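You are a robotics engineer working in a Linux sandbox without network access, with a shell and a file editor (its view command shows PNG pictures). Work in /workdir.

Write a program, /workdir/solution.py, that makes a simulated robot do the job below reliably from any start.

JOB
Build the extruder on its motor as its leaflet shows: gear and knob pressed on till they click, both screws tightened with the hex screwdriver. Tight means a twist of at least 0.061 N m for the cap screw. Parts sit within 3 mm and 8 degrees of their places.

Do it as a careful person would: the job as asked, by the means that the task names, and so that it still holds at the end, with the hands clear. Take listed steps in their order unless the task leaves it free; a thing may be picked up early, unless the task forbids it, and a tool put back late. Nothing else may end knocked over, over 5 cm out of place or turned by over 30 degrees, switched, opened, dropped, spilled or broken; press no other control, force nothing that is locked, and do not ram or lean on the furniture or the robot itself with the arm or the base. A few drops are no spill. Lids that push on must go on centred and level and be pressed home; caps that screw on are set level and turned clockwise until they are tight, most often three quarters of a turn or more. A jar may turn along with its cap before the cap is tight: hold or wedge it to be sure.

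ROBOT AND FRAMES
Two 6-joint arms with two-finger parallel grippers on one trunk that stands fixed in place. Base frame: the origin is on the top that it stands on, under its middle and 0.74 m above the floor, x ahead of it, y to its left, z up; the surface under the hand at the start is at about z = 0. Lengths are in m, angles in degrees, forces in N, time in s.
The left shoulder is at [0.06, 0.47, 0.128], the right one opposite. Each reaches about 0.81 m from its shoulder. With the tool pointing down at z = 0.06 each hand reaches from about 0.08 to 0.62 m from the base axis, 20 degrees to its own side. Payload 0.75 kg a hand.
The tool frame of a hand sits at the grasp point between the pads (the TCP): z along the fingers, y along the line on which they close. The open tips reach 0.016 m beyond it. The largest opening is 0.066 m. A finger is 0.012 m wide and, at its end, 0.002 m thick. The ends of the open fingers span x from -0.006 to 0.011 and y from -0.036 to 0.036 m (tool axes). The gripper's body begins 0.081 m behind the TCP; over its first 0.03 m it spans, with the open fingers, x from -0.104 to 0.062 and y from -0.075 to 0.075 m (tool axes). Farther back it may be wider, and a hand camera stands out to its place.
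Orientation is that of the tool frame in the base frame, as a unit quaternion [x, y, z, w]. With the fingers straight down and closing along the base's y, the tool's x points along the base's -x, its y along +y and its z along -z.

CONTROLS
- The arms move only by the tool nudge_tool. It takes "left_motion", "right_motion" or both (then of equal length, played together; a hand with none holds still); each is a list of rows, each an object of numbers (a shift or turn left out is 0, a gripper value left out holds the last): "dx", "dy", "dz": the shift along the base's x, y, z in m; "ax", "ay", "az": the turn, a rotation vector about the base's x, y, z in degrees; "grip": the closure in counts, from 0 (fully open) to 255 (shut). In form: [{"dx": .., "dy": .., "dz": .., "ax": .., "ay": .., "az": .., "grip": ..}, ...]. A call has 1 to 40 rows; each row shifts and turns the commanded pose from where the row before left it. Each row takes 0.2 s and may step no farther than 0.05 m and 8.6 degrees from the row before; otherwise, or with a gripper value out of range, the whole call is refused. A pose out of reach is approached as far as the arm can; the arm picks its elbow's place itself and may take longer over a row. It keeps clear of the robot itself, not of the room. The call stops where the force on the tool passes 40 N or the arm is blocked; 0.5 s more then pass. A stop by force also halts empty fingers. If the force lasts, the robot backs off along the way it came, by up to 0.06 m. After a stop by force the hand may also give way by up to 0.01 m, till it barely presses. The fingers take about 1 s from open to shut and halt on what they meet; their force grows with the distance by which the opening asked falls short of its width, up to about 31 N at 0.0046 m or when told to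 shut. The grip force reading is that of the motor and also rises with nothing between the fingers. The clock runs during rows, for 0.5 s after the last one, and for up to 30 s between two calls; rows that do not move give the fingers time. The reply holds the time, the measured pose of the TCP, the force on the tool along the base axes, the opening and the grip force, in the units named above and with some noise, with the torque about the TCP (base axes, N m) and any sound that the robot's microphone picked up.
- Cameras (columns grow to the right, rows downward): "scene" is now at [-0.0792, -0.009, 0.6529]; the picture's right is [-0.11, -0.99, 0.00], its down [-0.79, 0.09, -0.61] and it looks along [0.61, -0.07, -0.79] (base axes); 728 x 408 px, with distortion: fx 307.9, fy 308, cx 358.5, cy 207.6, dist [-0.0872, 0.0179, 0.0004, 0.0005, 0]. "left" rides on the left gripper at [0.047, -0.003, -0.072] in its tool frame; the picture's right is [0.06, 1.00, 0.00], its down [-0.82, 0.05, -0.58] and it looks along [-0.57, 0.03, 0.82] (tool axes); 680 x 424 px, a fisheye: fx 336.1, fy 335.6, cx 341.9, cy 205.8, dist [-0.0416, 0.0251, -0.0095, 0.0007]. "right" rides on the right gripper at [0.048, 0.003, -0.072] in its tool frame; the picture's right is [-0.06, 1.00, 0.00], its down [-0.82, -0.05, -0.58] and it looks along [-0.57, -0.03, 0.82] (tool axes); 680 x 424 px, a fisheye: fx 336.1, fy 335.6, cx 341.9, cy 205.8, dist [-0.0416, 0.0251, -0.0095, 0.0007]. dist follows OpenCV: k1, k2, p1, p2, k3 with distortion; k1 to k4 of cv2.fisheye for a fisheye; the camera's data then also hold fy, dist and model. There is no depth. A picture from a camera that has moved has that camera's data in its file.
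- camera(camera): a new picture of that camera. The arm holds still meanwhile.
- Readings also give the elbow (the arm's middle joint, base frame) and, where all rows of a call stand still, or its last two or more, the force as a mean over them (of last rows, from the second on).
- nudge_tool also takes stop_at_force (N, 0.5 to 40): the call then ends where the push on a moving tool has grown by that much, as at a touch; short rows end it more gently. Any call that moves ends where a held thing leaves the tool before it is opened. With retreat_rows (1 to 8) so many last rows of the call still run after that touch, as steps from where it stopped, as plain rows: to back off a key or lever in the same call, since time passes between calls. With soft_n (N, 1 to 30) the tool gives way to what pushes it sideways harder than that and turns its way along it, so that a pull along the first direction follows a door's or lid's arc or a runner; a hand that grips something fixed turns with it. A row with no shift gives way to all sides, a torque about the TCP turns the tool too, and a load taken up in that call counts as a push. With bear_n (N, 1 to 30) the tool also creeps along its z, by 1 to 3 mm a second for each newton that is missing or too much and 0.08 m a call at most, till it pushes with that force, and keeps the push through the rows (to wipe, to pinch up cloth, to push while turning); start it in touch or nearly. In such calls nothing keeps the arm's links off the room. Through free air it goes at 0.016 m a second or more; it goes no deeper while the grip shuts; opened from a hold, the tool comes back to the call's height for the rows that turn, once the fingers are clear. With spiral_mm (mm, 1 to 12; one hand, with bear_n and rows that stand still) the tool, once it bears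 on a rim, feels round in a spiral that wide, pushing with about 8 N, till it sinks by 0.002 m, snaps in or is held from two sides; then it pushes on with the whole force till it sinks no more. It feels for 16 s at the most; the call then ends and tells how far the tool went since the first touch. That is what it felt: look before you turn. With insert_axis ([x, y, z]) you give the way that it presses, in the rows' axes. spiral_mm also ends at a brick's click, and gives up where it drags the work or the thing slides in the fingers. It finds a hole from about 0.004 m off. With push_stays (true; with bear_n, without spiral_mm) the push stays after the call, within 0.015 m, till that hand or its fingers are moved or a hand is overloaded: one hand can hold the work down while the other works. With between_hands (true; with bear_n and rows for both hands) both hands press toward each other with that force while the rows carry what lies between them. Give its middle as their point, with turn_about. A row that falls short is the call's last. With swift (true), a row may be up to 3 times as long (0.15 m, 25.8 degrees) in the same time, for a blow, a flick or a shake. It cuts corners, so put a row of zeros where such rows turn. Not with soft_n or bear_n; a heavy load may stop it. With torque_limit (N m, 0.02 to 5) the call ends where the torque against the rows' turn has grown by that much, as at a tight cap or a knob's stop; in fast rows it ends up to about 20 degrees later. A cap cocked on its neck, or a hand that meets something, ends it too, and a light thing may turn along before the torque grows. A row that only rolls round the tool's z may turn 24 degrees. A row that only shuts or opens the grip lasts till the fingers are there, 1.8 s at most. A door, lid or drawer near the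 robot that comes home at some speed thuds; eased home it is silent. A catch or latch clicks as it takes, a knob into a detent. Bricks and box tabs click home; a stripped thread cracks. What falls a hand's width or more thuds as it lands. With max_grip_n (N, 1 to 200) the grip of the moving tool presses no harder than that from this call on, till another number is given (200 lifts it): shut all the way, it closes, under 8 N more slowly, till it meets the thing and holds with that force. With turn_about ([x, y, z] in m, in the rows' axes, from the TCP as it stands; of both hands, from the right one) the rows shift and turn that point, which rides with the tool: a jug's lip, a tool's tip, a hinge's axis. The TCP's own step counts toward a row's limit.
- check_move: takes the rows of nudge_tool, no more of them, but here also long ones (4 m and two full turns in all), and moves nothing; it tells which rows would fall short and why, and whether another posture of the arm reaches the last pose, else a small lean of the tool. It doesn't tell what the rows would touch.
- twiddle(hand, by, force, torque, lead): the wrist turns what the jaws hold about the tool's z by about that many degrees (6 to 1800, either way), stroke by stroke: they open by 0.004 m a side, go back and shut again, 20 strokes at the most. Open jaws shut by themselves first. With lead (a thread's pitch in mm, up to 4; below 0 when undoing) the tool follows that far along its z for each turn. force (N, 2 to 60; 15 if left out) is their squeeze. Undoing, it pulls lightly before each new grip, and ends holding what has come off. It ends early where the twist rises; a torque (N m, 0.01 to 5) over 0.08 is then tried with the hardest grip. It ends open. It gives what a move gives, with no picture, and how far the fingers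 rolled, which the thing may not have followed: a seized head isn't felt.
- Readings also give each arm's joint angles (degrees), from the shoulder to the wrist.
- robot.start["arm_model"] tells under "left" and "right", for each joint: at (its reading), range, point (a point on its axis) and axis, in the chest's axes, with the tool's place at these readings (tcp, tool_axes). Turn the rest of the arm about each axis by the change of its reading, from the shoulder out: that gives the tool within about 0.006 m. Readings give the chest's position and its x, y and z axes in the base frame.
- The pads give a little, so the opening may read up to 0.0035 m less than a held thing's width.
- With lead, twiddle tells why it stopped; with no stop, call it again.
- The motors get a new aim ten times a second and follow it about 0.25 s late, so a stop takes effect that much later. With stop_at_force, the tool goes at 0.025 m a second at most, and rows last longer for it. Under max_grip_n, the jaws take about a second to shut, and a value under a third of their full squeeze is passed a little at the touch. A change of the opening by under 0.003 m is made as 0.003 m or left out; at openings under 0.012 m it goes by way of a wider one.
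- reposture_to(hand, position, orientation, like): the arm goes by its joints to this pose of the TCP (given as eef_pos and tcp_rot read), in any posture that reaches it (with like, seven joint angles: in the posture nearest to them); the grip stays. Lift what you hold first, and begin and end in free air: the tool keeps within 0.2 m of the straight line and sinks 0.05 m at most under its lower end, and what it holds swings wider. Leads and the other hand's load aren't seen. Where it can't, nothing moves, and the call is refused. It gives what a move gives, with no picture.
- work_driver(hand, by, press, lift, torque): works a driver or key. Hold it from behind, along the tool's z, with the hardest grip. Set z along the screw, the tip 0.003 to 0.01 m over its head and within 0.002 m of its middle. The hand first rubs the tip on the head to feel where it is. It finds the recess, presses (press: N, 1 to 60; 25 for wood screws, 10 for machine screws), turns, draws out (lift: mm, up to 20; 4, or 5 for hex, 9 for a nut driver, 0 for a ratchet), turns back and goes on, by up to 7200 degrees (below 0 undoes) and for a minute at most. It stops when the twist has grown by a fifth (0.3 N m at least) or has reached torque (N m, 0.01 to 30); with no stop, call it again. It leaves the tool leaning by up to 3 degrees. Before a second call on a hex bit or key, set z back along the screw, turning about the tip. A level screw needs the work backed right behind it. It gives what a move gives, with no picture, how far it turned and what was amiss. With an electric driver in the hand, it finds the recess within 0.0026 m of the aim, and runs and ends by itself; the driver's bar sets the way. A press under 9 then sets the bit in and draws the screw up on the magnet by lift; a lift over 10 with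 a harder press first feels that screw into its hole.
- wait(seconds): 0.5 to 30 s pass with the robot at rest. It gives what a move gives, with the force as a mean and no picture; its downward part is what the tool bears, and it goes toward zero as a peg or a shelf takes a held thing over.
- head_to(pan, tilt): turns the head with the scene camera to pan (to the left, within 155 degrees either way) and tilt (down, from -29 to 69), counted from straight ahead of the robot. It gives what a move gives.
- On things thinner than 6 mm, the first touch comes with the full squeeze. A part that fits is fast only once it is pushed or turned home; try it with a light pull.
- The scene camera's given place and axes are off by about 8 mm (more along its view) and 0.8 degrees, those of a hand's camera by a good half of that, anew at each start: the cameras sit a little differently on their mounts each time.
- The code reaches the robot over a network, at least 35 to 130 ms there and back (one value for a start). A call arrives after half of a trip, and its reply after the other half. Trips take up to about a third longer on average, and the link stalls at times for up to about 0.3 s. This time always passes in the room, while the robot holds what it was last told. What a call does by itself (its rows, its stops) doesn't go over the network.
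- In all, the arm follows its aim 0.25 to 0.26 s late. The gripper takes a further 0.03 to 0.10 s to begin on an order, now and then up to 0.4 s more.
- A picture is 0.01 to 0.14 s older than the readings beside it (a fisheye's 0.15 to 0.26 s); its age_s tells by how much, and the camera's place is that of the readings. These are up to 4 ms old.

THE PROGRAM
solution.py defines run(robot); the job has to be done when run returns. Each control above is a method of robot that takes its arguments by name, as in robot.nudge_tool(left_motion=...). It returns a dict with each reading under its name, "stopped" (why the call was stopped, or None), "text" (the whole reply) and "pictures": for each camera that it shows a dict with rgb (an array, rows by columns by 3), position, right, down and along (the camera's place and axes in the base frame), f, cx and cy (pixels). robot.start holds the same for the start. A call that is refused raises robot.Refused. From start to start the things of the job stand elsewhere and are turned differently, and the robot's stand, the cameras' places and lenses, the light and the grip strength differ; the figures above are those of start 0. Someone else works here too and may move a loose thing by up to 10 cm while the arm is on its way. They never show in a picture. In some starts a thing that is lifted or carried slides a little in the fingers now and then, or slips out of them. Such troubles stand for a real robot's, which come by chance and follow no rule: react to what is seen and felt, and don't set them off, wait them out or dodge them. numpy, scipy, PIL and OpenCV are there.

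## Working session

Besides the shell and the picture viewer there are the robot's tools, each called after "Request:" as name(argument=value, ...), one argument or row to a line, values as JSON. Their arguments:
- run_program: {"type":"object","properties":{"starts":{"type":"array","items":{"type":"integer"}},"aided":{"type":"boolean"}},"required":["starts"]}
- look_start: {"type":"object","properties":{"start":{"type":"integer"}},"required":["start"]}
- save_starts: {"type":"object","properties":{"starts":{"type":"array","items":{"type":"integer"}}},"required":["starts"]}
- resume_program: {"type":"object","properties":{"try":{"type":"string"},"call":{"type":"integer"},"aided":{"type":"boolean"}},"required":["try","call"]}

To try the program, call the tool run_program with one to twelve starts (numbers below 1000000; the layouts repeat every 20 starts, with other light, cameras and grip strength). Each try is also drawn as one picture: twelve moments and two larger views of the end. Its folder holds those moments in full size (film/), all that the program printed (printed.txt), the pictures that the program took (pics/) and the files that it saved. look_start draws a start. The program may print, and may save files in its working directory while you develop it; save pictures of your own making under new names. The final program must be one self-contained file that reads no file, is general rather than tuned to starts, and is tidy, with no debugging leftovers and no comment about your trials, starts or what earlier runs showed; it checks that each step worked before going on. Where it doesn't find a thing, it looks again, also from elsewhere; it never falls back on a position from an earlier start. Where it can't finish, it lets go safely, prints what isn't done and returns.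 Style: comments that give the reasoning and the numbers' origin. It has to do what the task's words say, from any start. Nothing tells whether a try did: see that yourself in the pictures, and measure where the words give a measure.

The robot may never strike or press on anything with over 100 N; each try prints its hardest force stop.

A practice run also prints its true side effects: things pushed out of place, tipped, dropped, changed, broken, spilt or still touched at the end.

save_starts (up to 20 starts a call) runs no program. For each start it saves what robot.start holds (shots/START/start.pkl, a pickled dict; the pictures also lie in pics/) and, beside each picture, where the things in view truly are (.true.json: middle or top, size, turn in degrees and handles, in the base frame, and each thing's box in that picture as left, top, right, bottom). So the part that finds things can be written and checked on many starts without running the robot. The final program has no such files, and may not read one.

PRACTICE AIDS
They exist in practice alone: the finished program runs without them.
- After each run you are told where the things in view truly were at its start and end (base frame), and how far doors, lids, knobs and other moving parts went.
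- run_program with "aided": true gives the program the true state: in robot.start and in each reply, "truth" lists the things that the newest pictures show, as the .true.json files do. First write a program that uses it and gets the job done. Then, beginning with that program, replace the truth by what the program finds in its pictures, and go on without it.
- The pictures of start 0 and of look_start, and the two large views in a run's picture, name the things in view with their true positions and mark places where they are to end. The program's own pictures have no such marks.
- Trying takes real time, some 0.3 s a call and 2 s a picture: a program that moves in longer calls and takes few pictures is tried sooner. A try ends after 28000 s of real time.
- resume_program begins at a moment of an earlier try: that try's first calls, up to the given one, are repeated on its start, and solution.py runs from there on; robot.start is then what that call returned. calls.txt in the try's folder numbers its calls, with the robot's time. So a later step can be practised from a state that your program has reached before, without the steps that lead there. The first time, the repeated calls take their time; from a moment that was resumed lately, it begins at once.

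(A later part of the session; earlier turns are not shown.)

```bash
cd /workdir; ls; ls dev src; wc -l src/*; cat dev/make.sh; cat dev/stp.sh
```

```text
dev
pics
runs
shots
solution.py
src
start0
dev:
70_old.py
a.png
a1.png
a2.png
aid.py
an1.py
b.png
ba0.py
ba1.py
base.py
bear.pkl
bear.py
bear2.pkl
bear2.py
bundle.py
c.png
cal.py
cal2.py
cam.py
cleartest.py
col.py
droop.py
droop2.py
droop3.py
dry.py
dyn.py
dyn2.py
ed.py
exp1.py
exp2.py
exp3.py
exp4.py
exp5.py
exp6.py
exp7.py
exp8.py
f5.py
fing.py
fing2.py
fing3.py
fing4.py
g1.py
g2.py
gn.py
h1.py
h2.py
held.py
hold.pkl
hold.py
hold2.py
kin0.pkl
kin0.py
kin1.py
kin2.py
kin3.py
kin4.pkl
kin4.py
kin5.py
kin6.py
kin7.pkl
kin7.py
kin8.py
lay.py
lay2.py
lg.sh
lib.py
m0.png
m12.png
m18.png
m6.png
make.sh
masks.py
mont.py
mot.py
n1.py
off.py
p2.py
parts.py
pick.py
plantest.py
r1.txt
r2.txt
raw.py
raw2.py
raw3.py
raws.py
rec.py
rec2.py
refit.py
refit2.py
res.py
rests.py
show.py
slip.py
spots.py
src_033
src_old
st.py
state.py
stp.sh
t1.py
t1.txt
t2.py
t2.txt
t3.py
t4.py
t5.py
t6.py
t7.py
tape.py
tip.py
tip2.py
tr.py
tumble.py
wrap.py
z1.py
zoom.py

src:
10_math.py
15_arm.py
20_shape.py
30_view.py
40_parts.py
45_world.py
50_servo.py
55_chart.py
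60_cell.py
65_kit.py
70_handle.py
80_build.py
    93 src/10_math.py
    74 src/15_arm.py
   149 src/20_shape.py
   239 src/30_view.py
    90 src/40_parts.py
   109 src/45_world.py
   206 src/50_servo.py
    84 src/55_chart.py
   260 src/60_cell.py
   270 src/65_kit.py
   329 src/70_handle.py
   375 src/80_build.py
  2278 total
#!/bin/bash
cd /workdir; cat src/*.py > solution.py; for f in "$@"; do cat dev/$f.py >> solution.py; done; python3 -c "exec(open('solution.py').read())"
#!/bin/bash
# one step's log: stp.sh RUN STEP
awk "/STEP $2 /,/STEP $(($2+1)) /" /workdir/runs/$1/log.txt | grep -v 'fingers 0\|CHECK\|stops so far\|settled' | sed 's/  */ /g; s/\[ /[/g' | sed -E "s/^\[[0-9]+ t[0-9]+ (p[0-9]+)\]/\1/" | cut -c1-${3:-120}
```

```bash
cd /workdir; cat src/65_kit* src/70_handle*
```

```text
# ---------------------------------------------------------------------------------------------
# The kit, and finding its things
# ---------------------------------------------------------------------------------------------

# Where the fingers can pinch a part: the point between the pads, the part's axis along which they
# close, its width there, and how far the fingertips reach past the point.
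Pinch = namedtuple('Pinch', 'point line width depth')
LINES = {'x': turn((0, 0, 90)), 'y': np.eye(3), 'z': turn((90, 0, 0))}
DEEP, SHALLOW, SIDE = 89.0, 119.0, 85.0      # where the hands pinch the driver's handle, from its tip


class Part(Thing):
    """A loose part. Its seat is a pose in its base's frame; it meets its pin or hole at the entry
    height over that, and is let go at the drop height. Seated, it can turn by the swing. It is put in
    with one of the pinches and leans; the spare pinches serve to move it about. The rests are the
    turns by which it may lie tipped on the table."""

    def __init__(self, cell, name, shape, colour, least, period, base, seat, entry, pinches, spare=(),
                 leans=range(-48, 49, 12), drop=0.0, proud=0.0, swing=0.0, rests=((0, 90, 0),)):
        super().__init__(cell, name, shape, colour, least, period)
        self.base, self.seat, self.entry, self.drop, self.proud = base, seat, entry, drop, proud
        self.pinches, self.spare, self.leans = pinches, spare, leans
        self.play, self.rests = (0.4, 0.4, 0.15, 0.2, 0.2, swing), [(0, 0, 0), *rests]
        self.repose = 90 if shape in (SCREW, DRIVER) else 0      # its tilt when laid down, as these two can't stand

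    def turns(self):
        """The turns that leave it looking the same."""
        return [upright(0, 0, 0, yaw) for yaw in range(0, 360, self.period)]

    def goals(self):
        """The poses in its base's frame that it may end in. The spring may also go in rolled about its
        own axis; the driver goes back facing as it did, as long as that is known."""
        rolls = (0, -8, -14) if self.shape is SPRING else (0,)
        turns = [np.eye(4)] if self.shape is DRIVER and not self.upset else self.turns()
        return [self.seat @ pose(rotation=turn((roll, 0, 0))) @ each for roll in rolls for each in turns]


class Kit(Cell):
    def __init__(self, robot):
        super().__init__(robot)
        self.motor = motor = Thing(self, 'motor', MOTOR, GREY, 0.5)
        self.holder = Thing(self, 'holder', HOLDER, GREY, 0.4)
        self.driver = Part(self, 'driver', DRIVER, YELLOW, 0.28, 60, self.holder, pose((0, 0, 4.6)), 38.5,
                           [Pinch((0, 0, SIDE), 'x', 23.7, 12)], leans=(-71, -75), drop=6, rests=[(90, 0, 0)])
        self.driver.play, self.driver.heart = (0.5, 0.5, 0.3, 2, 2, 8), np.array([0, 0, 103.0])      # it leans in its wide hole
        self.body = body = Part(self, 'body', BODY, RED, 0.45, 360, motor, pose((0, 0, PLATE)), SHAFT - PLATE,
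                                [Pinch((-23.3, 0, 14), 'y', 58.8, 8), Pinch((-23.3, -17, 15), 'x', 12.3, 6)],
                                swing=1.2, rests=[(0, -90, 0), (0, 161, 0), (90, 0, 0), (-90, 0, 0)])
        self.bush = Part(self, 'bush', BUSH, YELLOW, 0.4, ROUND, motor, pose((HOLE, -HOLE, FLOOR)), PIN - FLOOR, [Pinch((0, 0, 11), 'y', 11.2, 6)])
        self.lever = lever = Part(self, 'lever', LEVER, BLUE, 0.42, 360, motor, upright(HOLE, -HOLE, FLOOR, 0.5), 16.1,
                                  [Pinch((0, 0, 10), 'x', 18.2, 2.6), Pinch((0, 42, 8), 'x', 11.9, 4)], [Pinch((0, 25, 6.3), 'z', 12.6, 4)],
                                  swing=2.5, rests=[(0, 180, 0), (-4, 90, 0), (-33, -84, 0)])
        self.spring = Part(self, 'spring', SPRING, YELLOW, 0.28, 180, body, pose((4.8, 21.3, 11.1)), 11.7, [Pinch((0, 0, 0), 'y', 11.0, 2)], drop=2.5, swing=2.0)
        self.gear = Part(self, 'gear', GEAR, YELLOW, 0.28, ROUND, motor, pose((0, 0, FLOOR + 1.4)), SHAFT - FLOOR - 1.4,
                         [Pinch((0, 0, 11), 'y', 18.2, 3.5)], [Pinch((0, 0, 8), 'y', 18.2, 4)], drop=2, proud=2.5)
        self.bearing = Part(self, 'bearing', BEARING, GREY, 0.48, ROUND, lever, pose((-23.5, 2.6, 6.3)), 9.1, [Pinch((0, 0, 5), 'y', 22.4, 2.3)], drop=3.7)
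        self.cover = Part(self, 'cover', COVER, WHITE, 0.5, 360, motor, pose((0, 0, WALL)), SHAFT - WALL,
                          [Pinch((16.9, 9, 10.5), 'y', 29.5, 4), Pinch((16.9, 14, 10.5), 'x', 5.9, 4)], [Pinch((20, 0, 2.1), 'y', 58.8, 6)],
                          swing=1.2, rests=[(0, 192.6, 0)])
        self.screws = [Part(self, 'screw', SCREW, BLACK, 0.3, ROUND, motor, pose((-HOLE, y, THREAD)), LID - THREAD,
                            [Pinch((0, 0, 33), 'y', 7.7, 4.5)], leans=range(-48, 61, 12), drop=3.7, rests=[(0, 86.6, 0)]) for y in (-HOLE, HOLE)]
        self.knob = Part(self, 'knob', KNOB, GREEN, 0.3, ROUND, motor, pose((0, 0, LID + 2.2)), SHAFT - LID - 2.2,
                         [Pinch((0, 0, 10), 'y', 27.0, 3)], [Pinch((0, 0, 7), 'y', 27.0, 4)], drop=1, proud=1.7)
        self.inspected = []      # spots, each with the part found there or None

    def marks(self):
        """What shows best where the assembly is."""
        return [self.motor] + [part for part in (self.cover, self.body, self.lever) if part.seated]

    # The fixed things

    def find_fixture(self, thing):
        """Tries the dark blobs in the head's picture till one has the thing's edges. The right one
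        scores about 0.8, the others and the wrong way round under 0.6."""
        view, leads = self.scene, []
        for spot in Chart(view, self.known()).spots(thing):
            for yaw in range(0, 360, 90):
                thing.lay(spot, 10, yaw, 22)
                fit = self.search(view, thing)
                # The driver's yellow handle stands at one end of its holder.
                handle = view.silhouette(DRIVER, fit.at) > 0
                extra = likeness(view.tint()[handle], YELLOW).mean() if thing is self.holder and handle.any() else 0.0
                leads.append((fit.score + 0.2 * extra, fit.at))
            if max(lead[0] for lead in leads) > 0.7:
                break
        merit, at = max(leads, key=lambda lead: lead[0], default=(0, None))
        note('fixture', thing.name, np.sort([lead[0] for lead in leads])[::-1][:6], len(leads))
        if merit < 0.58:
            raise Setback(f'the {thing.name} is not in sight')
        at = self.eye.at @ at
        thing.lay(moved(at, thing.shape.middle)[:2], 12, yaw_of(at), 3)
        thing.known = True

    def survey(self):
        """Finds motor and holder, and lets each hand measure itself against the motor."""
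        for thing in self.things:
            thing.forget()
        self.look_down()
        self.find_fixture(self.motor)
        self.find_fixture(self.holder)
        self.driver.put(self.holder, self.driver.seat, np.add(self.driver.play, (0, 0, 0, 0, 0, 7)))
        for screw, y in zip(self.screws, SOCKETS):
            screw.put(self.holder, pose((0, y, 4)), (0.3, 0.3, 0.2, 1, 1, 0))
        for thing in (self.driver, *self.screws):
            thing.known = True
        self.map_obstacles()
        for arm in self.arms[::-1]:
            self.calibrate(arm)
        for thing in (self.motor, self.holder):
            fit = self.search(self.scene, thing)
            if fit.score > 0.3:
                self.world.learn(thing, self.eye, fit, 0.02)
        note('eye', twist_of(self.eye.local), 'motor', twist_of(self.motor.at), 'holder', twist_of(self.holder.at))

    def measure_fingers(self, arm, view):
        """Learns where the fingertips are from the camera. Their straight edges fit nearly as well
        some way too near or too far, so many distances are tried and the score must be high."""
        at = inverse(arm.camera.at) @ arm.tips.at
        starts = [pose(depth * unit(at[:3, 3])) @ at for depth in range(-24, 25, 3)]
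        fit = view.find(finger_edges(arm.width), starts, np.linalg.inv(self.world.doubt(arm.tips, arm.camera) + 0.04 * np.eye(6)), 70)
        note('   fingers', fit.score, twist_of(inverse(at) @ fit.at))
        if fit.score > 0.83:
            self.world.learn(arm.tips, arm.camera, fit)
        return fit.score > 0.83

    def measure_motor(self, view):
        """While the arm's errors are unknown, a fit may cling to the base plate alone, with a score under
        0.6 instead of 0.65 to 0.8. So it is tried again, tipped each way about that plate."""
        motor, fit = self.motor, self.search(view, self.motor)
        expected, prior = inverse(view.camera.at) @ motor.at, np.linalg.inv(self.world.doubt(motor, view.camera) + 0.04 * np.eye(6))
        for _ in range(2):
            starts = [fit.at @ pose(rotation=turn((a, b, 0))) for a, b in product((-3, 0, 3), repeat=2)]
            fit = max([fit] + [view.fit(MOTOR, at, expected, prior, (), WIDE) for at in starts], key=lambda fit: fit.score)
        note('   motor', fit.score)
        if not self.learn(view, motor, fit):
            return False
        ends = [view.find(MOTOR_MARKS, [fit.at @ upright(0, 0, 0, yaw)], 25 * np.eye(6), 0).score for yaw in (0, 180)]
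        note('   ends', ends)
        if ends[1] > ends[0] + 0.15:
            motor.turn_by(upright(0, 0, 0, 180))
        return True

    def calibrate(self, arm):
        """Looks at the motor from several sides, which shows how the joints and the camera's mount err."""
        arm.forget()
        fingers, seen = False, []
        for distance, yaw, lean in ((155, 0, 0), (125, -90, 0), (125, 90, 0), (115, 0, 35)):
            if self.viewpoint(moved(self.motor.at, (0, 0, 45)), distance, yaw, lean, [arm]):
                view = arm.picture()
                fingers |= self.measure_fingers(arm, view)
                arm.mask_fingers(view)
                seen.append(self.measure_motor(view))
        if sum(seen) < max(2, len(seen) - 1) or not fingers:
            raise Setback(f'the {arm.hand} hand could not make out the motor and its own fingers')

    # The loose parts

    def overviews(self):
        """Pictures to seek a part in: the head's, then the hands' from behind the motor and the holder,
        which hide some of the table from the head, and from all over the work area."""
        for _ in range(2):
            self.look_down()
            self.map_obstacles()
            yield self.scene
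        hidden = [(*(1.2 * moved(thing.at, thing.shape.middle)[:2]), 0) for thing in (self.motor, self.holder)]
        for point in hidden + [(x, y, 0) for y in (0, -160, 160, -320, 320) for x in (170, 300, 430)]:
            arm = self.viewpoint(point, 150, lean=-10)
            if arm:
                yield self.look(arm)

    def go_round(self, part, yaws=(0, 80, -80)):
        """Brings a hand to see the part from one side after another."""
        for yaw in yaws:
            arm = self.viewpoint(moved(part.at, part.shape.middle), 70 + part.shape.radius, yaw, lean=10)
            if arm:
                yield arm

    def confirm(self, part, *yaws):
        """Whether the part is where it is thought to be."""
        around = [self.holder] if part.parent is self.holder else self.marks() if part.parent else []
        return any(part in self.observe(arm, [thing for thing in around if thing is not part] + [part]) for arm in self.go_round(part, *yaws))

    def find(self, part):
        if not (part.known and part.parent and self.confirm(part)):
            last_spot = part.known and moved(part.at, part.heart)[:2]
            part.upset = part.upset or bool(part.parent)
            part.forget()
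            if last_spot is False or not self.inspect(part, last_spot):
                self.locate(part)
            if part.upset and part in (self.gear, self.knob):
                self.tell_ends(part)

    def chart(self, view, part):
        return Chart(view, self.known(), 110 if part is self.driver else 50)

    def locate(self, part):
        """Visits the likely spots till the part is found at one. The second time round, it may have been knocked over."""
        def order(spot):
            found = [what for where, what in self.inspected if length(where - spot) < 12]
            return 1 if not found else 0 if found[-1] is part else 2

        for _ in range(2):
            visited = []
            for view in self.overviews():
                for spot in sorted(self.chart(view, part).spots(part), key=order)[:5]:
                    if sum(length(spot - other) < 20 for other in visited) < 1 + (view is not self.scene):
                        visited.append(spot)
                        if self.inspect(part, spot):
                            return self.map_obstacles()
            part.upset = True
        raise Unfinished(f'the {part.name} is nowhere to be seen')

    def weigh(self, chart, part, spot, rest):
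        """How well the part, lying so, accounts for the blob of its colour at that spot; 0 if it doesn't."""
        view = chart.view
        part.lay(spot, 2 + part.shape.radius / 10, rest=rest)
        fit = self.search(view, part, self.paint(view, part))
        # Blur spreads a colour by up to two pixels either way.
        taken, blob = view.silhouette(part.shape, fit.at), likeness(view.tint(), part.colour) * view.free > 0
        core, rim, around = (grow(taken, np.ones((size, size), np.uint8)) > 0 for grow, size in ((cv2.erode, 3), (cv2.dilate, 5), (cv2.dilate, 17)))
        filled = np.sum(blob & core) / max(1, np.sum(core & (view.free > 0) | blob & around & ~rim & ~chart.taped(spot)))
        note('   lead', part.name, rest, fit.score, filled)
        return (filled + 0.5 * fit.score) * (part.shown_by(fit) and (filled > 0.62 or part.colour is GREY)), part, rest, fit

    def inspect(self, part, spot):
        """Takes a close look at the blob nearest to a spot, since the part may have been moved by 10 cm, and at
        the spot itself. Tipped, a part can show so few edges that other things have them too, so then it
        is also looked at from the side."""
        arm = self.viewpoint((*spot, 5), 85, lean=-10)
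        if not arm:
            return False
        chart = self.chart(self.look(arm), part)
        near = min(chart.spots(part), key=lambda other: length(other - spot), default=np.full(2, np.inf))
        for place in [near] * bool(length(near - spot) < 110) + [spot] * bool(length(near - spot) > 15):
            found = self.recognise(chart, part, place)
            part.known = found is part and (tilt_of(part.at) < 5 or self.confirm(part, (80, -80)))
            self.inspected.append((place, found if part.known or found is not part else None))
            if found is part:
                break
        return part.known

    def recognise(self, chart, part, spot):
        """Which loose part of this one's colour fits best at the spot, if any does. If it is this one, its pose is learnt."""
        view = chart.view
        kinds = [part] + [other for other in self.things if other.colour is part.colour and not other.known and other.shape is not part.shape]
< truncated lines 248-344 >
...f the part only to move it. Those from its top are best, as they let
        the hand set it down the right way up."""
        grabs = []
        for pinch, flip, lean, skew in product((*part.pinches, *part.spare), (0, 180)[:1 + (part.period == 360)], range(-180, 180, 8), SKEWS):
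            hold = holding(None, pinch, flip, lean, skew)
            if part.shape.distance(moved(hold.tips, both_sides(FINGER_POINTS[::3], min(pinch.width + 12, OPEN)))).min() > 0.5:
                cost = abs(tilt_of(hold.tips @ DOWN) - part.repose) / 7 + 3 * any(skew)
                grabs += [hold._replace(cost=cost, arm=arm) for arm in self.arms]
        return sorted(grabs, key=lambda hold: hold.cost)

    def taking(self, part, holds, at):
        """The best of these holds on the part if it lies at that pose. Fingers that would touch the
        table may take it a little higher up."""
        best = holds[0]._replace(cost=np.inf)
        for hold, turned in product(holds, part.turns()):
            tips = at @ turned @ hold.tips
            # The fingers point more down than up, and close along a nearly level line.
            if hold.cost < best.cost and tips[2, 2] < -0.2 and abs(tips[2, 1]) < 0.3:
                points, margins = hand_at(tips, hold.width + 12)
                lift = max(0.0, 0.6 - (points[:, 2] - margins).min())
                cost = hold.cost + lift / 2 + self.awkward(hold.arm, raised(tips, lift), hold.width + 12, [part]) if lift < 5 else np.inf
                if cost < best.cost:
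                    best = hold._replace(cost=cost, tips=inverse(at) @ raised(tips, lift))
        return best

    @staticmethod
    def present_hold(arm):
        return Hold(0.0, arm, inverse(arm.load.at) @ arm.tips.at, 0.0, arm.held)

    # Taking

    def fetch(self, part):
        """Finds the part and takes it in a hold that serves to put it in. If there is no good one where
        it lies, it is first moved to a better place on the table."""
        holds = self.holds(part)
        if holds[0].cost == np.inf:
            raise Setback(f'there is no room to put the {part.name} in')
        for count in range(5):
            self.find(part)
            direct = self.taking(part, holds, part.at)
            note('PLAN', part.name, direct.arm.hand, direct.cost, 'best put', holds[0].cost, 'lean', tilt_of(direct.tips @ DOWN), 'tilt', tilt_of(part.at))
            if direct.cost < (np.inf if count or part.parent else holds[0].cost + 7):
                return self.take(part, direct)
            grab = self.taking(part, self.grabs(part), part.at)
            note('GRAB', grab.arm.hand, grab.cost, grab.skew, 'from top', tilt_of(grab.tips @ DOWN), 'tilt', tilt_of(part.at @ grab.tips @ DOWN))
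            self.set_down(self.take(part, grab), holds, anyhow=count == 2)
        raise Setback(f'no hold serves for the {part.name}')

    def take(self, part, hold):
        """Comes down on the part in stages, looking again at each, and lifts it."""
        if hold.cost == np.inf:
            raise Setback(f'the fingers cannot get at the {part.name}')
        arm, sockets = hold.arm, [self.holder] * (part.parent is self.holder)
        goal = lambda height: raised(part.at @ hold.tips, height)
        top = moved(part.at, part.shape.corners)[:, 2].max() - goal(0)[2, 3] + 7
        self.travel(arm, arm.tips, goal(top + 25), alone=not self.carrier(part))
        arm.open_to(min(hold.width + 12, OPEN))
        for near in (False, True):
            if near:
                arm.move(arm.tips, goal(top + 3))
                arm.settle(arm.tips, goal(top), 1.0)
            if part not in self.observe(arm, sockets + [part]):
                raise Setback(f'the {part.name} is not where it was')
        if top > 28:
            arm.move(arm.tips, goal(15))
        for gain in (0.7, 0.5, 0.5, 0.4):
            miss = arm.stroke(arm.tips, goal(0), min(top + 4, 15))
            if np.all(np.abs(twist_of(inverse(goal(0)) @ arm.tips.at)[:3]) < (1.3, 1.6, 1.0)):
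                break
            arm.lead = arm.lead + gain * miss
        self.observe(arm, [part])
        self.grasp(part, hold)
        arm.rise(25 + 0.75 * part.entry * bool(sockets) + 10 * (part is self.driver))
        self.observe(arm, [])
        note('held', twist_of(arm.grip.local), arm.width)
        return arm

    def grasp(self, part, hold):
        """Shuts the fingers, which stand round the part. A hand that held it before lets go."""
        arm, giver = hold.arm, self.carrier(part)
        pinch = pose((0, 0, -hold.depth))
        square = hold.tips @ pinch @ pose(rotation=turn(hold.skew).T)
        off = twist_of(inverse(part.at @ square) @ arm.tips.at @ pinch)
        arm.open_to(0)
        note('took', part.name, off, 'width', arm.width)
        # The pads give by up to 3.5 mm.
        if not -4 < arm.width - hold.width < 2:
            message = f'the fingers shut to {arm.width:.1f} mm on the {part.name}'
            arm.open_to(min(max(arm.width, hold.width) + 12, OPEN))
            if not part.parent:
                # It has tumbled, or it is something else.
                part.upset, part.known = True, False
                self.inspected.append((moved(part.at, part.heart)[:2], None))
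            raise Setback(message)
        if giver:
            giver.load = None
            giver.open_to(hold.width + 14)
        # The squeeze centres the part and sets it square to the pads.
        arm.grip.put(arm.tips, pinch, (0.6, 0.25, 0.5, 0.5, 1.2, 0.5))
        part.put(arm.grip, inverse(square @ twist(off * (1, 0, 1, 0, 1, 0))), np.zeros(6))
        arm.load, arm.held, arm.last_fit, part.seated = part, hold.width, None, False

    # Putting down

    def lower(self, arm, frame, level):
        """Goes straight down in short steps till the frame is at that level or meets something, which
        shows as lag and a growing push. Gives how far above the level it ended."""
        aimed, push = frame.at[2, 3], 0.0
        while frame.at[2, 3] > level + 0.6 and aimed > level - 3:
            step = min(3.2, max(aimed - level, 1.5))
            push, aimed = 0.8 * push + arm.sink(frame, step), aimed - step
            if push > 4 and frame.at[2, 3] - aimed > 1.5 or frame.at[2, 3] - aimed > 6:
                break
        note('  lower', frame.at[2, 3] - level, 'lag', frame.at[2, 3] - aimed, 'push', push)
        return frame.at[2, 3] - level

    def let_go(self, arm, wider):
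        top = moved(arm.load.at, arm.load.shape.corners)[:, 2].max()
        arm.load = None
        arm.open_to(min(arm.held + wider, OPEN))
        arm.rise(max(35, top + 15 - arm.tips.at[2, 3]))
        arm.open_to(OPEN)

    def set_down(self, arm, holds=(), anyhow=False):
        """Puts the part in the fingers on a free spot of the table, as nearly the right way up as the
        hand can turn it, and where these holds can take it again. Or anyhow, in any pose that it can
        reach, so that a move that leads nowhere isn't repeated for ever."""
        part, hold = arm.load, self.present_hold(arm)
        gaps = [min(self.clearance(points), self.room(points)) for points in np.array([[(*spot, 5.0)] for spot in FREE_SPOTS])]
        spots = [FREE_SPOTS[i] for i in np.argsort(-np.minimum(gaps, 50) + 0.05 * length(np.array(FREE_SPOTS) - (190, 0)))[:3]]
        # Tipped about this axis, the part lets the fingers point more steeply down.
        axis, options = unit(np.cross(hold.tips[:3, 2], (0, 0, -1)) + 0.01 * hold.tips[:3, 1] * (1, 1, 0)), []
        for spot, yaw, tilt in product(spots, range(0, 360, 30), (0, 25, 45, 65, 90, 135, 180)):
            at = part.lying(spot, yaw, tilt * axis)
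            # If the hand is in the way, the part has to fall the last bit.
            cost, fall = cheapest((self.awkward(arm, raised(at, fall) @ hold.tips, hold.width + 8, [part]) + fall / 2, fall) for fall in (0, 4, 9, 16, 30))
            options.append((cost + (100 * np.random.random() if anyhow else abs(tilt - part.repose) / 2.5), raised(at, fall), at))
        options = sorted(options, key=lambda option: option[0])[:24]
        cost, goal, at = cheapest((cost + (min(self.taking(part, holds, at).cost / 2, 12) if holds else 0), goal, at) for cost, goal, at in options)
        note('DOWN', cost, twist_of(at)[:3], 'tilt', tilt_of(at), 'fall', (goal - at)[2, 3], 'hand', tilt_of(goal @ hold.tips @ DOWN))
        self.travel(arm, part, raised(goal, 30))
        self.observe(arm, [])
        arm.move(part, raised(goal, 10))
        self.lower(arm, part, goal[2, 3])
        self.let_go(arm, 8)
        part.put(None, at, np.zeros(6))
        part.upset = part.upset or tilt_of(at) > 1 or (goal - at)[2, 3] > 5

    def insert(self, arm):
        """Lines the part up just over its pin or hole and lowers it. Where it sticks it is raised a
        little, measured and lined up anew, and from the third time on a little to one side or another."""
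        part = arm.load
        marks = [self.holder] if part is self.driver else self.marks()
        cost, goal = self.putting(part, self.present_hold(arm))
        if cost == np.inf:
            self.set_down(arm)
            raise Setback(f'the {part.name} has turned too far in the fingers')
        seat = lambda height: raised(part.base.at @ goal, height)
        high = max(part.entry + 15, (SHAFT + 8 - seat(0)[2, 3]) * (part is not self.driver))
        self.travel(arm, part, seat(high))
        arm.grip.loosen((0.3, 0.05, 0.3, 0.1, 0.7, 0.1))
        if marks[0] not in self.observe(arm, marks) and part.shape.radius > 30:
            # A broad part hides the motor, which is then seen past its side.
            arm.move(part, min((pose(side * arm.tips.at[:3, 1]) @ part.at for side in (60, -60)),
                               key=lambda at: stretch(arm.hand, at @ inverse(part.at) @ arm.tips.at)))
            self.observe(arm, marks)
            arm.move(part, seat(high))
        self.check_hold(arm, seat(0))
        arm.move(part, seat(part.entry + 8))
        arm.settle(part, seat(part.entry + 2.5), 1.0)
        hover = part.entry + 2.5
        for count, probe in enumerate(PROBES):
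            self.observe(arm, marks)
            self.check_hold(arm, seat(0))
            note('grip', twist_of(arm.grip.local), 'doubt', np.sqrt(np.diag(self.world.doubt(part, part.base))))
            aside = upright(0, 0, 0, yaw_of(arm.tips.at @ DOWN))[:3, :2] @ probe
            arm.settle(part, pose(aside) @ seat(hover), 0.35 if part.shape is SCREW else 0.6, 8 if hover > part.entry else 5)
            left = self.slide_in(arm, seat)
            note('lowered', twist_of(inverse(seat(0)) @ part.at))
            self.jostle()
            if left < min(4.0, (part.entry - part.drop) / 3.5):
                break
            deep = part.drop + left < part.entry - 7 and count % 3 != 2 and part.shape is not SCREW
            hover = part.drop + left + 2.5 if deep else part.entry + 2.5
            arm.rise(seat(hover + 2)[2, 3] - part.at[2, 3], 4)
            arm.grip.loosen((0.15, 0.03, 0.15, 0.1, 1.0 if part.shape is SCREW else 2.0, 0.1))
            arm.stroke(part, seat(hover), 5)
        else:
            if part is not self.driver:
                self.set_down(arm)      # to be taken afresh
            raise Setback(f'the {part.name} does not go in')
        self.let_go(arm, 3)
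        self.check_seat(arm, part, raised(goal, part.proud), marks)

    def check_seat(self, first, part, goal, marks):
        """A seated part is measured within a millimetre of its place, though from some sides the edges
        round it mislead the fit. One that has stuck on the way is sought there, to be taken again."""
        for arm in chain([first], self.go_round(part)):
            part.put(part.base, goal, np.add(part.play, (0, 0, 0.85, 0, 0, 0)))
            part.seated = part is not self.driver
            seen = part in self.observe(arm, marks + [part])
            off = (part.local - goal)[:3, 3]
            note('placed', part.name, twist_of(inverse(goal) @ part.local), seen)
            if seen and length(off[:2]) < 1.3 and off[2] < 1.6:
                return
        part.put(part.base, raised(goal, part.entry / 3), (3, 3, part.entry / 3, 5, 5, 2 * part.play[5]))
        part.seated = False
        raise Setback(f'the {part.name} is not in its place')

    def check_hold(self, arm, goal):
        """A part that has swung round in the fingers needs a new plan."""
        if length(twist_of(inverse(goal) @ arm.load.at)[3:]) > 9:
            raise Setback(f'the {arm.load.name} has turned in the fingers')

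    def learn_height(self, part, height, spread):
        """Takes in that the part in the fingers is so high over the table."""
        at = inverse(self.motor.at) @ part.at
        at[2, 3], up = height, np.r_[at[2, :3], 0, 0, 0] / spread
        self.world.learn(part, self.motor, Fit(at, information=np.outer(up, up)), 0.0)

    def slide_in(self, arm, seat):
        """Lowers the part in the fingers. Gives how far above its drop height it stuck. A screw that
        misses its hole gives way in the fingers with hardly a push, so it is looked at on the way."""
        part = arm.load
        if part.shape is SCREW:
            left, view = self.lower(arm, part, seat(part.entry - 4)[2, 3]), self.look(arm)
            if not self.in_hole(view, seat(part.entry)[:3, 3]) or left > 2.2:
                # Its tip is on the cover, which settles how far it is from the camera.
                arm.grip.loosen(SLIDE, np.r_[2 * arm.grip.at[2, :3], 0, 0, 0])
                self.learn_height(part, LID - 0.2, 0.15)
                self.measure(view, self.cover)
                self.measure_load(view, arm)
                note('  on cover at', twist_of(inverse(seat(0)) @ part.at), 'grip', twist_of(arm.grip.local))
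                return part.entry - part.drop
        left = self.lower(arm, part, seat(part.drop)[2, 3])
        if part is self.driver and left < 4:
            # If it has missed its hole, it has pivoted and gone down beside the holder.
            arm.grip.loosen(SLIDE)
            if not self.observe(arm, []) or length((part.at - seat(0))[:2, 3]) > 6:
                return part.entry - part.drop
        return left

    @staticmethod
    def in_hole(view, mouth):
        """Whether a screw's dark shank hides the white cover just behind that hole, but not just before it."""
        front = 4.1 * unit((view.camera.at[:3, 3] - mouth) * (1, 1, 0))
        points = mouth + np.array([-front, front])[:, None] + np.outer((-0.25, 0, 0.25), np.cross(front, (0, 0, 1)))
        pixels = np.float32(view.project(moved(inverse(view.camera.at), points)))
        behind, before = cv2.remap(view.tint(), pixels, None, cv2.INTER_LINEAR)[..., 2].mean(1)
        note('  in hole?', behind, before)
        return behind < -0.5 < before

    def install(self, part, prepare=None):
        if prepare and not self.carrier(part):
            prepare()
        self.insert(self.carrier(part) or self.fetch(part))
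```

```bash
cd /workdir; sed -n 244,270p src/65_kit.py; sed -n 1,76p src/70_handle.py
```

```text
    def recognise(self, chart, part, spot):
        """Which loose part of this one's colour fits best at the spot, if any does. If it is this one, its pose is learnt."""
        view = chart.view
        kinds = [part] + [other for other in self.things if other.colour is part.colour and not other.known and other.shape is not part.shape]
        leads = [self.weigh(chart, each, spot, rest) for each in kinds for rest in (each.rests if part.upset else each.rests[:1])]
        merit, found, rest, fit = max(leads, key=lambda lead: lead[0])
        if merit and found is part:
            at = view.camera.at @ fit.at
            part.lay(moved(at, part.heart)[:2], 5, yaw_of(at @ pose(rotation=turn(rest).T)), 4, rest)
            merit = self.learn(view, part, self.search(view, part, self.paint(view, part)))
        return found if merit else None

    def tell_ends(self, part):
        """From above, gear and knob look much the same either way up. So both ways are tried on close
        pictures from low down and all round."""
        flip, lead = pose(part.heart) @ pose(rotation=turn((0, 180, 0))) @ pose(-part.heart), 0.0
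        for yaw in (0, 120, -120):
            arm = self.viewpoint(moved(part.at, part.heart), 50, yaw, lean=20)
            if arm:
                view, fits = self.look(arm), []
                for _ in range(2):
                    fits.append(self.search(view, part))
                    part.turn_by(flip)
                lead += fits[1].merit(fits) - fits[0].merit(fits)
                note('  ends', part.name, [round(fit.score, 2) for fit in fits], [fit.count for fit in fits], lead)
        if lead > 0:
            part.turn_by(flip)


# ---------------------------------------------------------------------------------------------
# Taking parts and putting them in
# ---------------------------------------------------------------------------------------------

# A way to hold a part: the fingertips' pose in the part's frame, how far they reach past the point
# that they pinch, the part's width there, and by what turn they come at it askew.
Hold = namedtuple('Hold', 'cost arm tips depth width skew', defaults=[(0, 0, 0)])
SKEWS = ((0, 0, 0), (10, 0, 0), (-10, 0, 0), (0, 0, 22), (0, 0, -22))      # little enough for the squeeze to undo
FREE_SPOTS = list(product((170, 220, 270), range(-160, 161, 40)))      # near the middle, where both arms work well
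# Where to try a part that sticks, across and along the closing line. Across it the camera can't well
# tell a part that lies aside from one that lies deeper in the fingers.
PROBES = ((0, 0), (0, 0), (0.8, 0), (-0.8, 0), (0, 0), (0, 0.7), (0, -0.7), (1.5, 0), (-1.5, 0), (0, 0))


def cheapest(options):
    return min(options, key=lambda option: option[0])


def hand_at(tips, width):
    """Points on the hand, and a margin for each: the fingertips are placed within a millimetre or two, the rest less well."""
    points = hand_points(min(width, OPEN))
    return moved(tips, points), 0.04 * length(points)


def holding(arm, pinch, flip, lean, skew=(0, 0, 0)):
    tips = pose(pinch.point, LINES[pinch.line]) @ hand_pose((0, 0, 0), flip, lean) @ pose(rotation=turn(skew)) @ pose((0, 0, pinch.depth))
    return Hold(0.0, arm, tips, pinch.depth, pinch.width, skew)


class Handler(Kit):
    def carrier(self, part):
        return next((arm for arm in self.arms if arm.load is part), None)

    def jostle(self):
        """After a touch the seated parts may lie anywhere in their play."""
        for part in self.things:
            if part.seated:
                part.fade(0.6, part.play)

    # Planning

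    def awkward(self, arm, tips, width, but=(), rise=40.0, slack=0.0):
        """The cost of having the fingers there at that opening, and of coming down from so much higher."""
        cost = max(strain(arm.hand, raised(tips, z) @ inverse(TIPS)) for z in (0, rise))
        if cost == np.inf:
            return cost
        points, margins = hand_at(tips, width)
        gap, room = self.clearance(points, but, margins) + slack, self.room(points, margins)
        if gap < -0.5 or (points[:, 2] - margins).min() < 0.5:
            return np.inf
        # The head's picture tells only roughly what else is in the way, so that rules nothing out.
        return cost + 6 / (gap + 1) ** 2 + 40 / (max(room, 0) + 4) ** 2 + max(-room, 0) / 2 + (tilt_of(tips @ DOWN) / 28) ** 2

    def putting(self, part, hold):
        """The cost of putting the part in with this hold, and the pose that suits the hold best. Once the
        part is in the hand, the fingers may brush past things."""
        return cheapest((self.awkward(hold.arm, raised(part.base.at @ goal, part.drop) @ hold.tips, hold.width + 3, [part],
                                      part.entry + 15, 0.7 * (hold.arm.load is part)), goal) for goal in part.goals())

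    def holds(self, part):
        """The ways to hold the part, each with the cost of putting it in so. Putting asks for more
        precision than taking, and counts for more."""
        holds = []
        for arm, (rank, pinch), flip, lean in product(self.arms, enumerate(part.pinches), (0, 180)[:1 + (part.period == 360)], part.leans):
            hold = holding(arm, pinch, flip, lean)
            # Leant that way, the camera looks down the screw and its head hides its shank.
            blind = part.shape is SCREW and lean < 0
            holds.append(hold._replace(cost=1.7 * self.putting(part, hold)[0] + 0.7 * rank + 5 * blind))
        return sorted(holds, key=lambda hold: hold.cost)

    def grabs(self, part):
        """The ways to get hold of the part only to move it. Those from its top are best, as they let
        the hand set it down the right way up."""
        grabs = []
```

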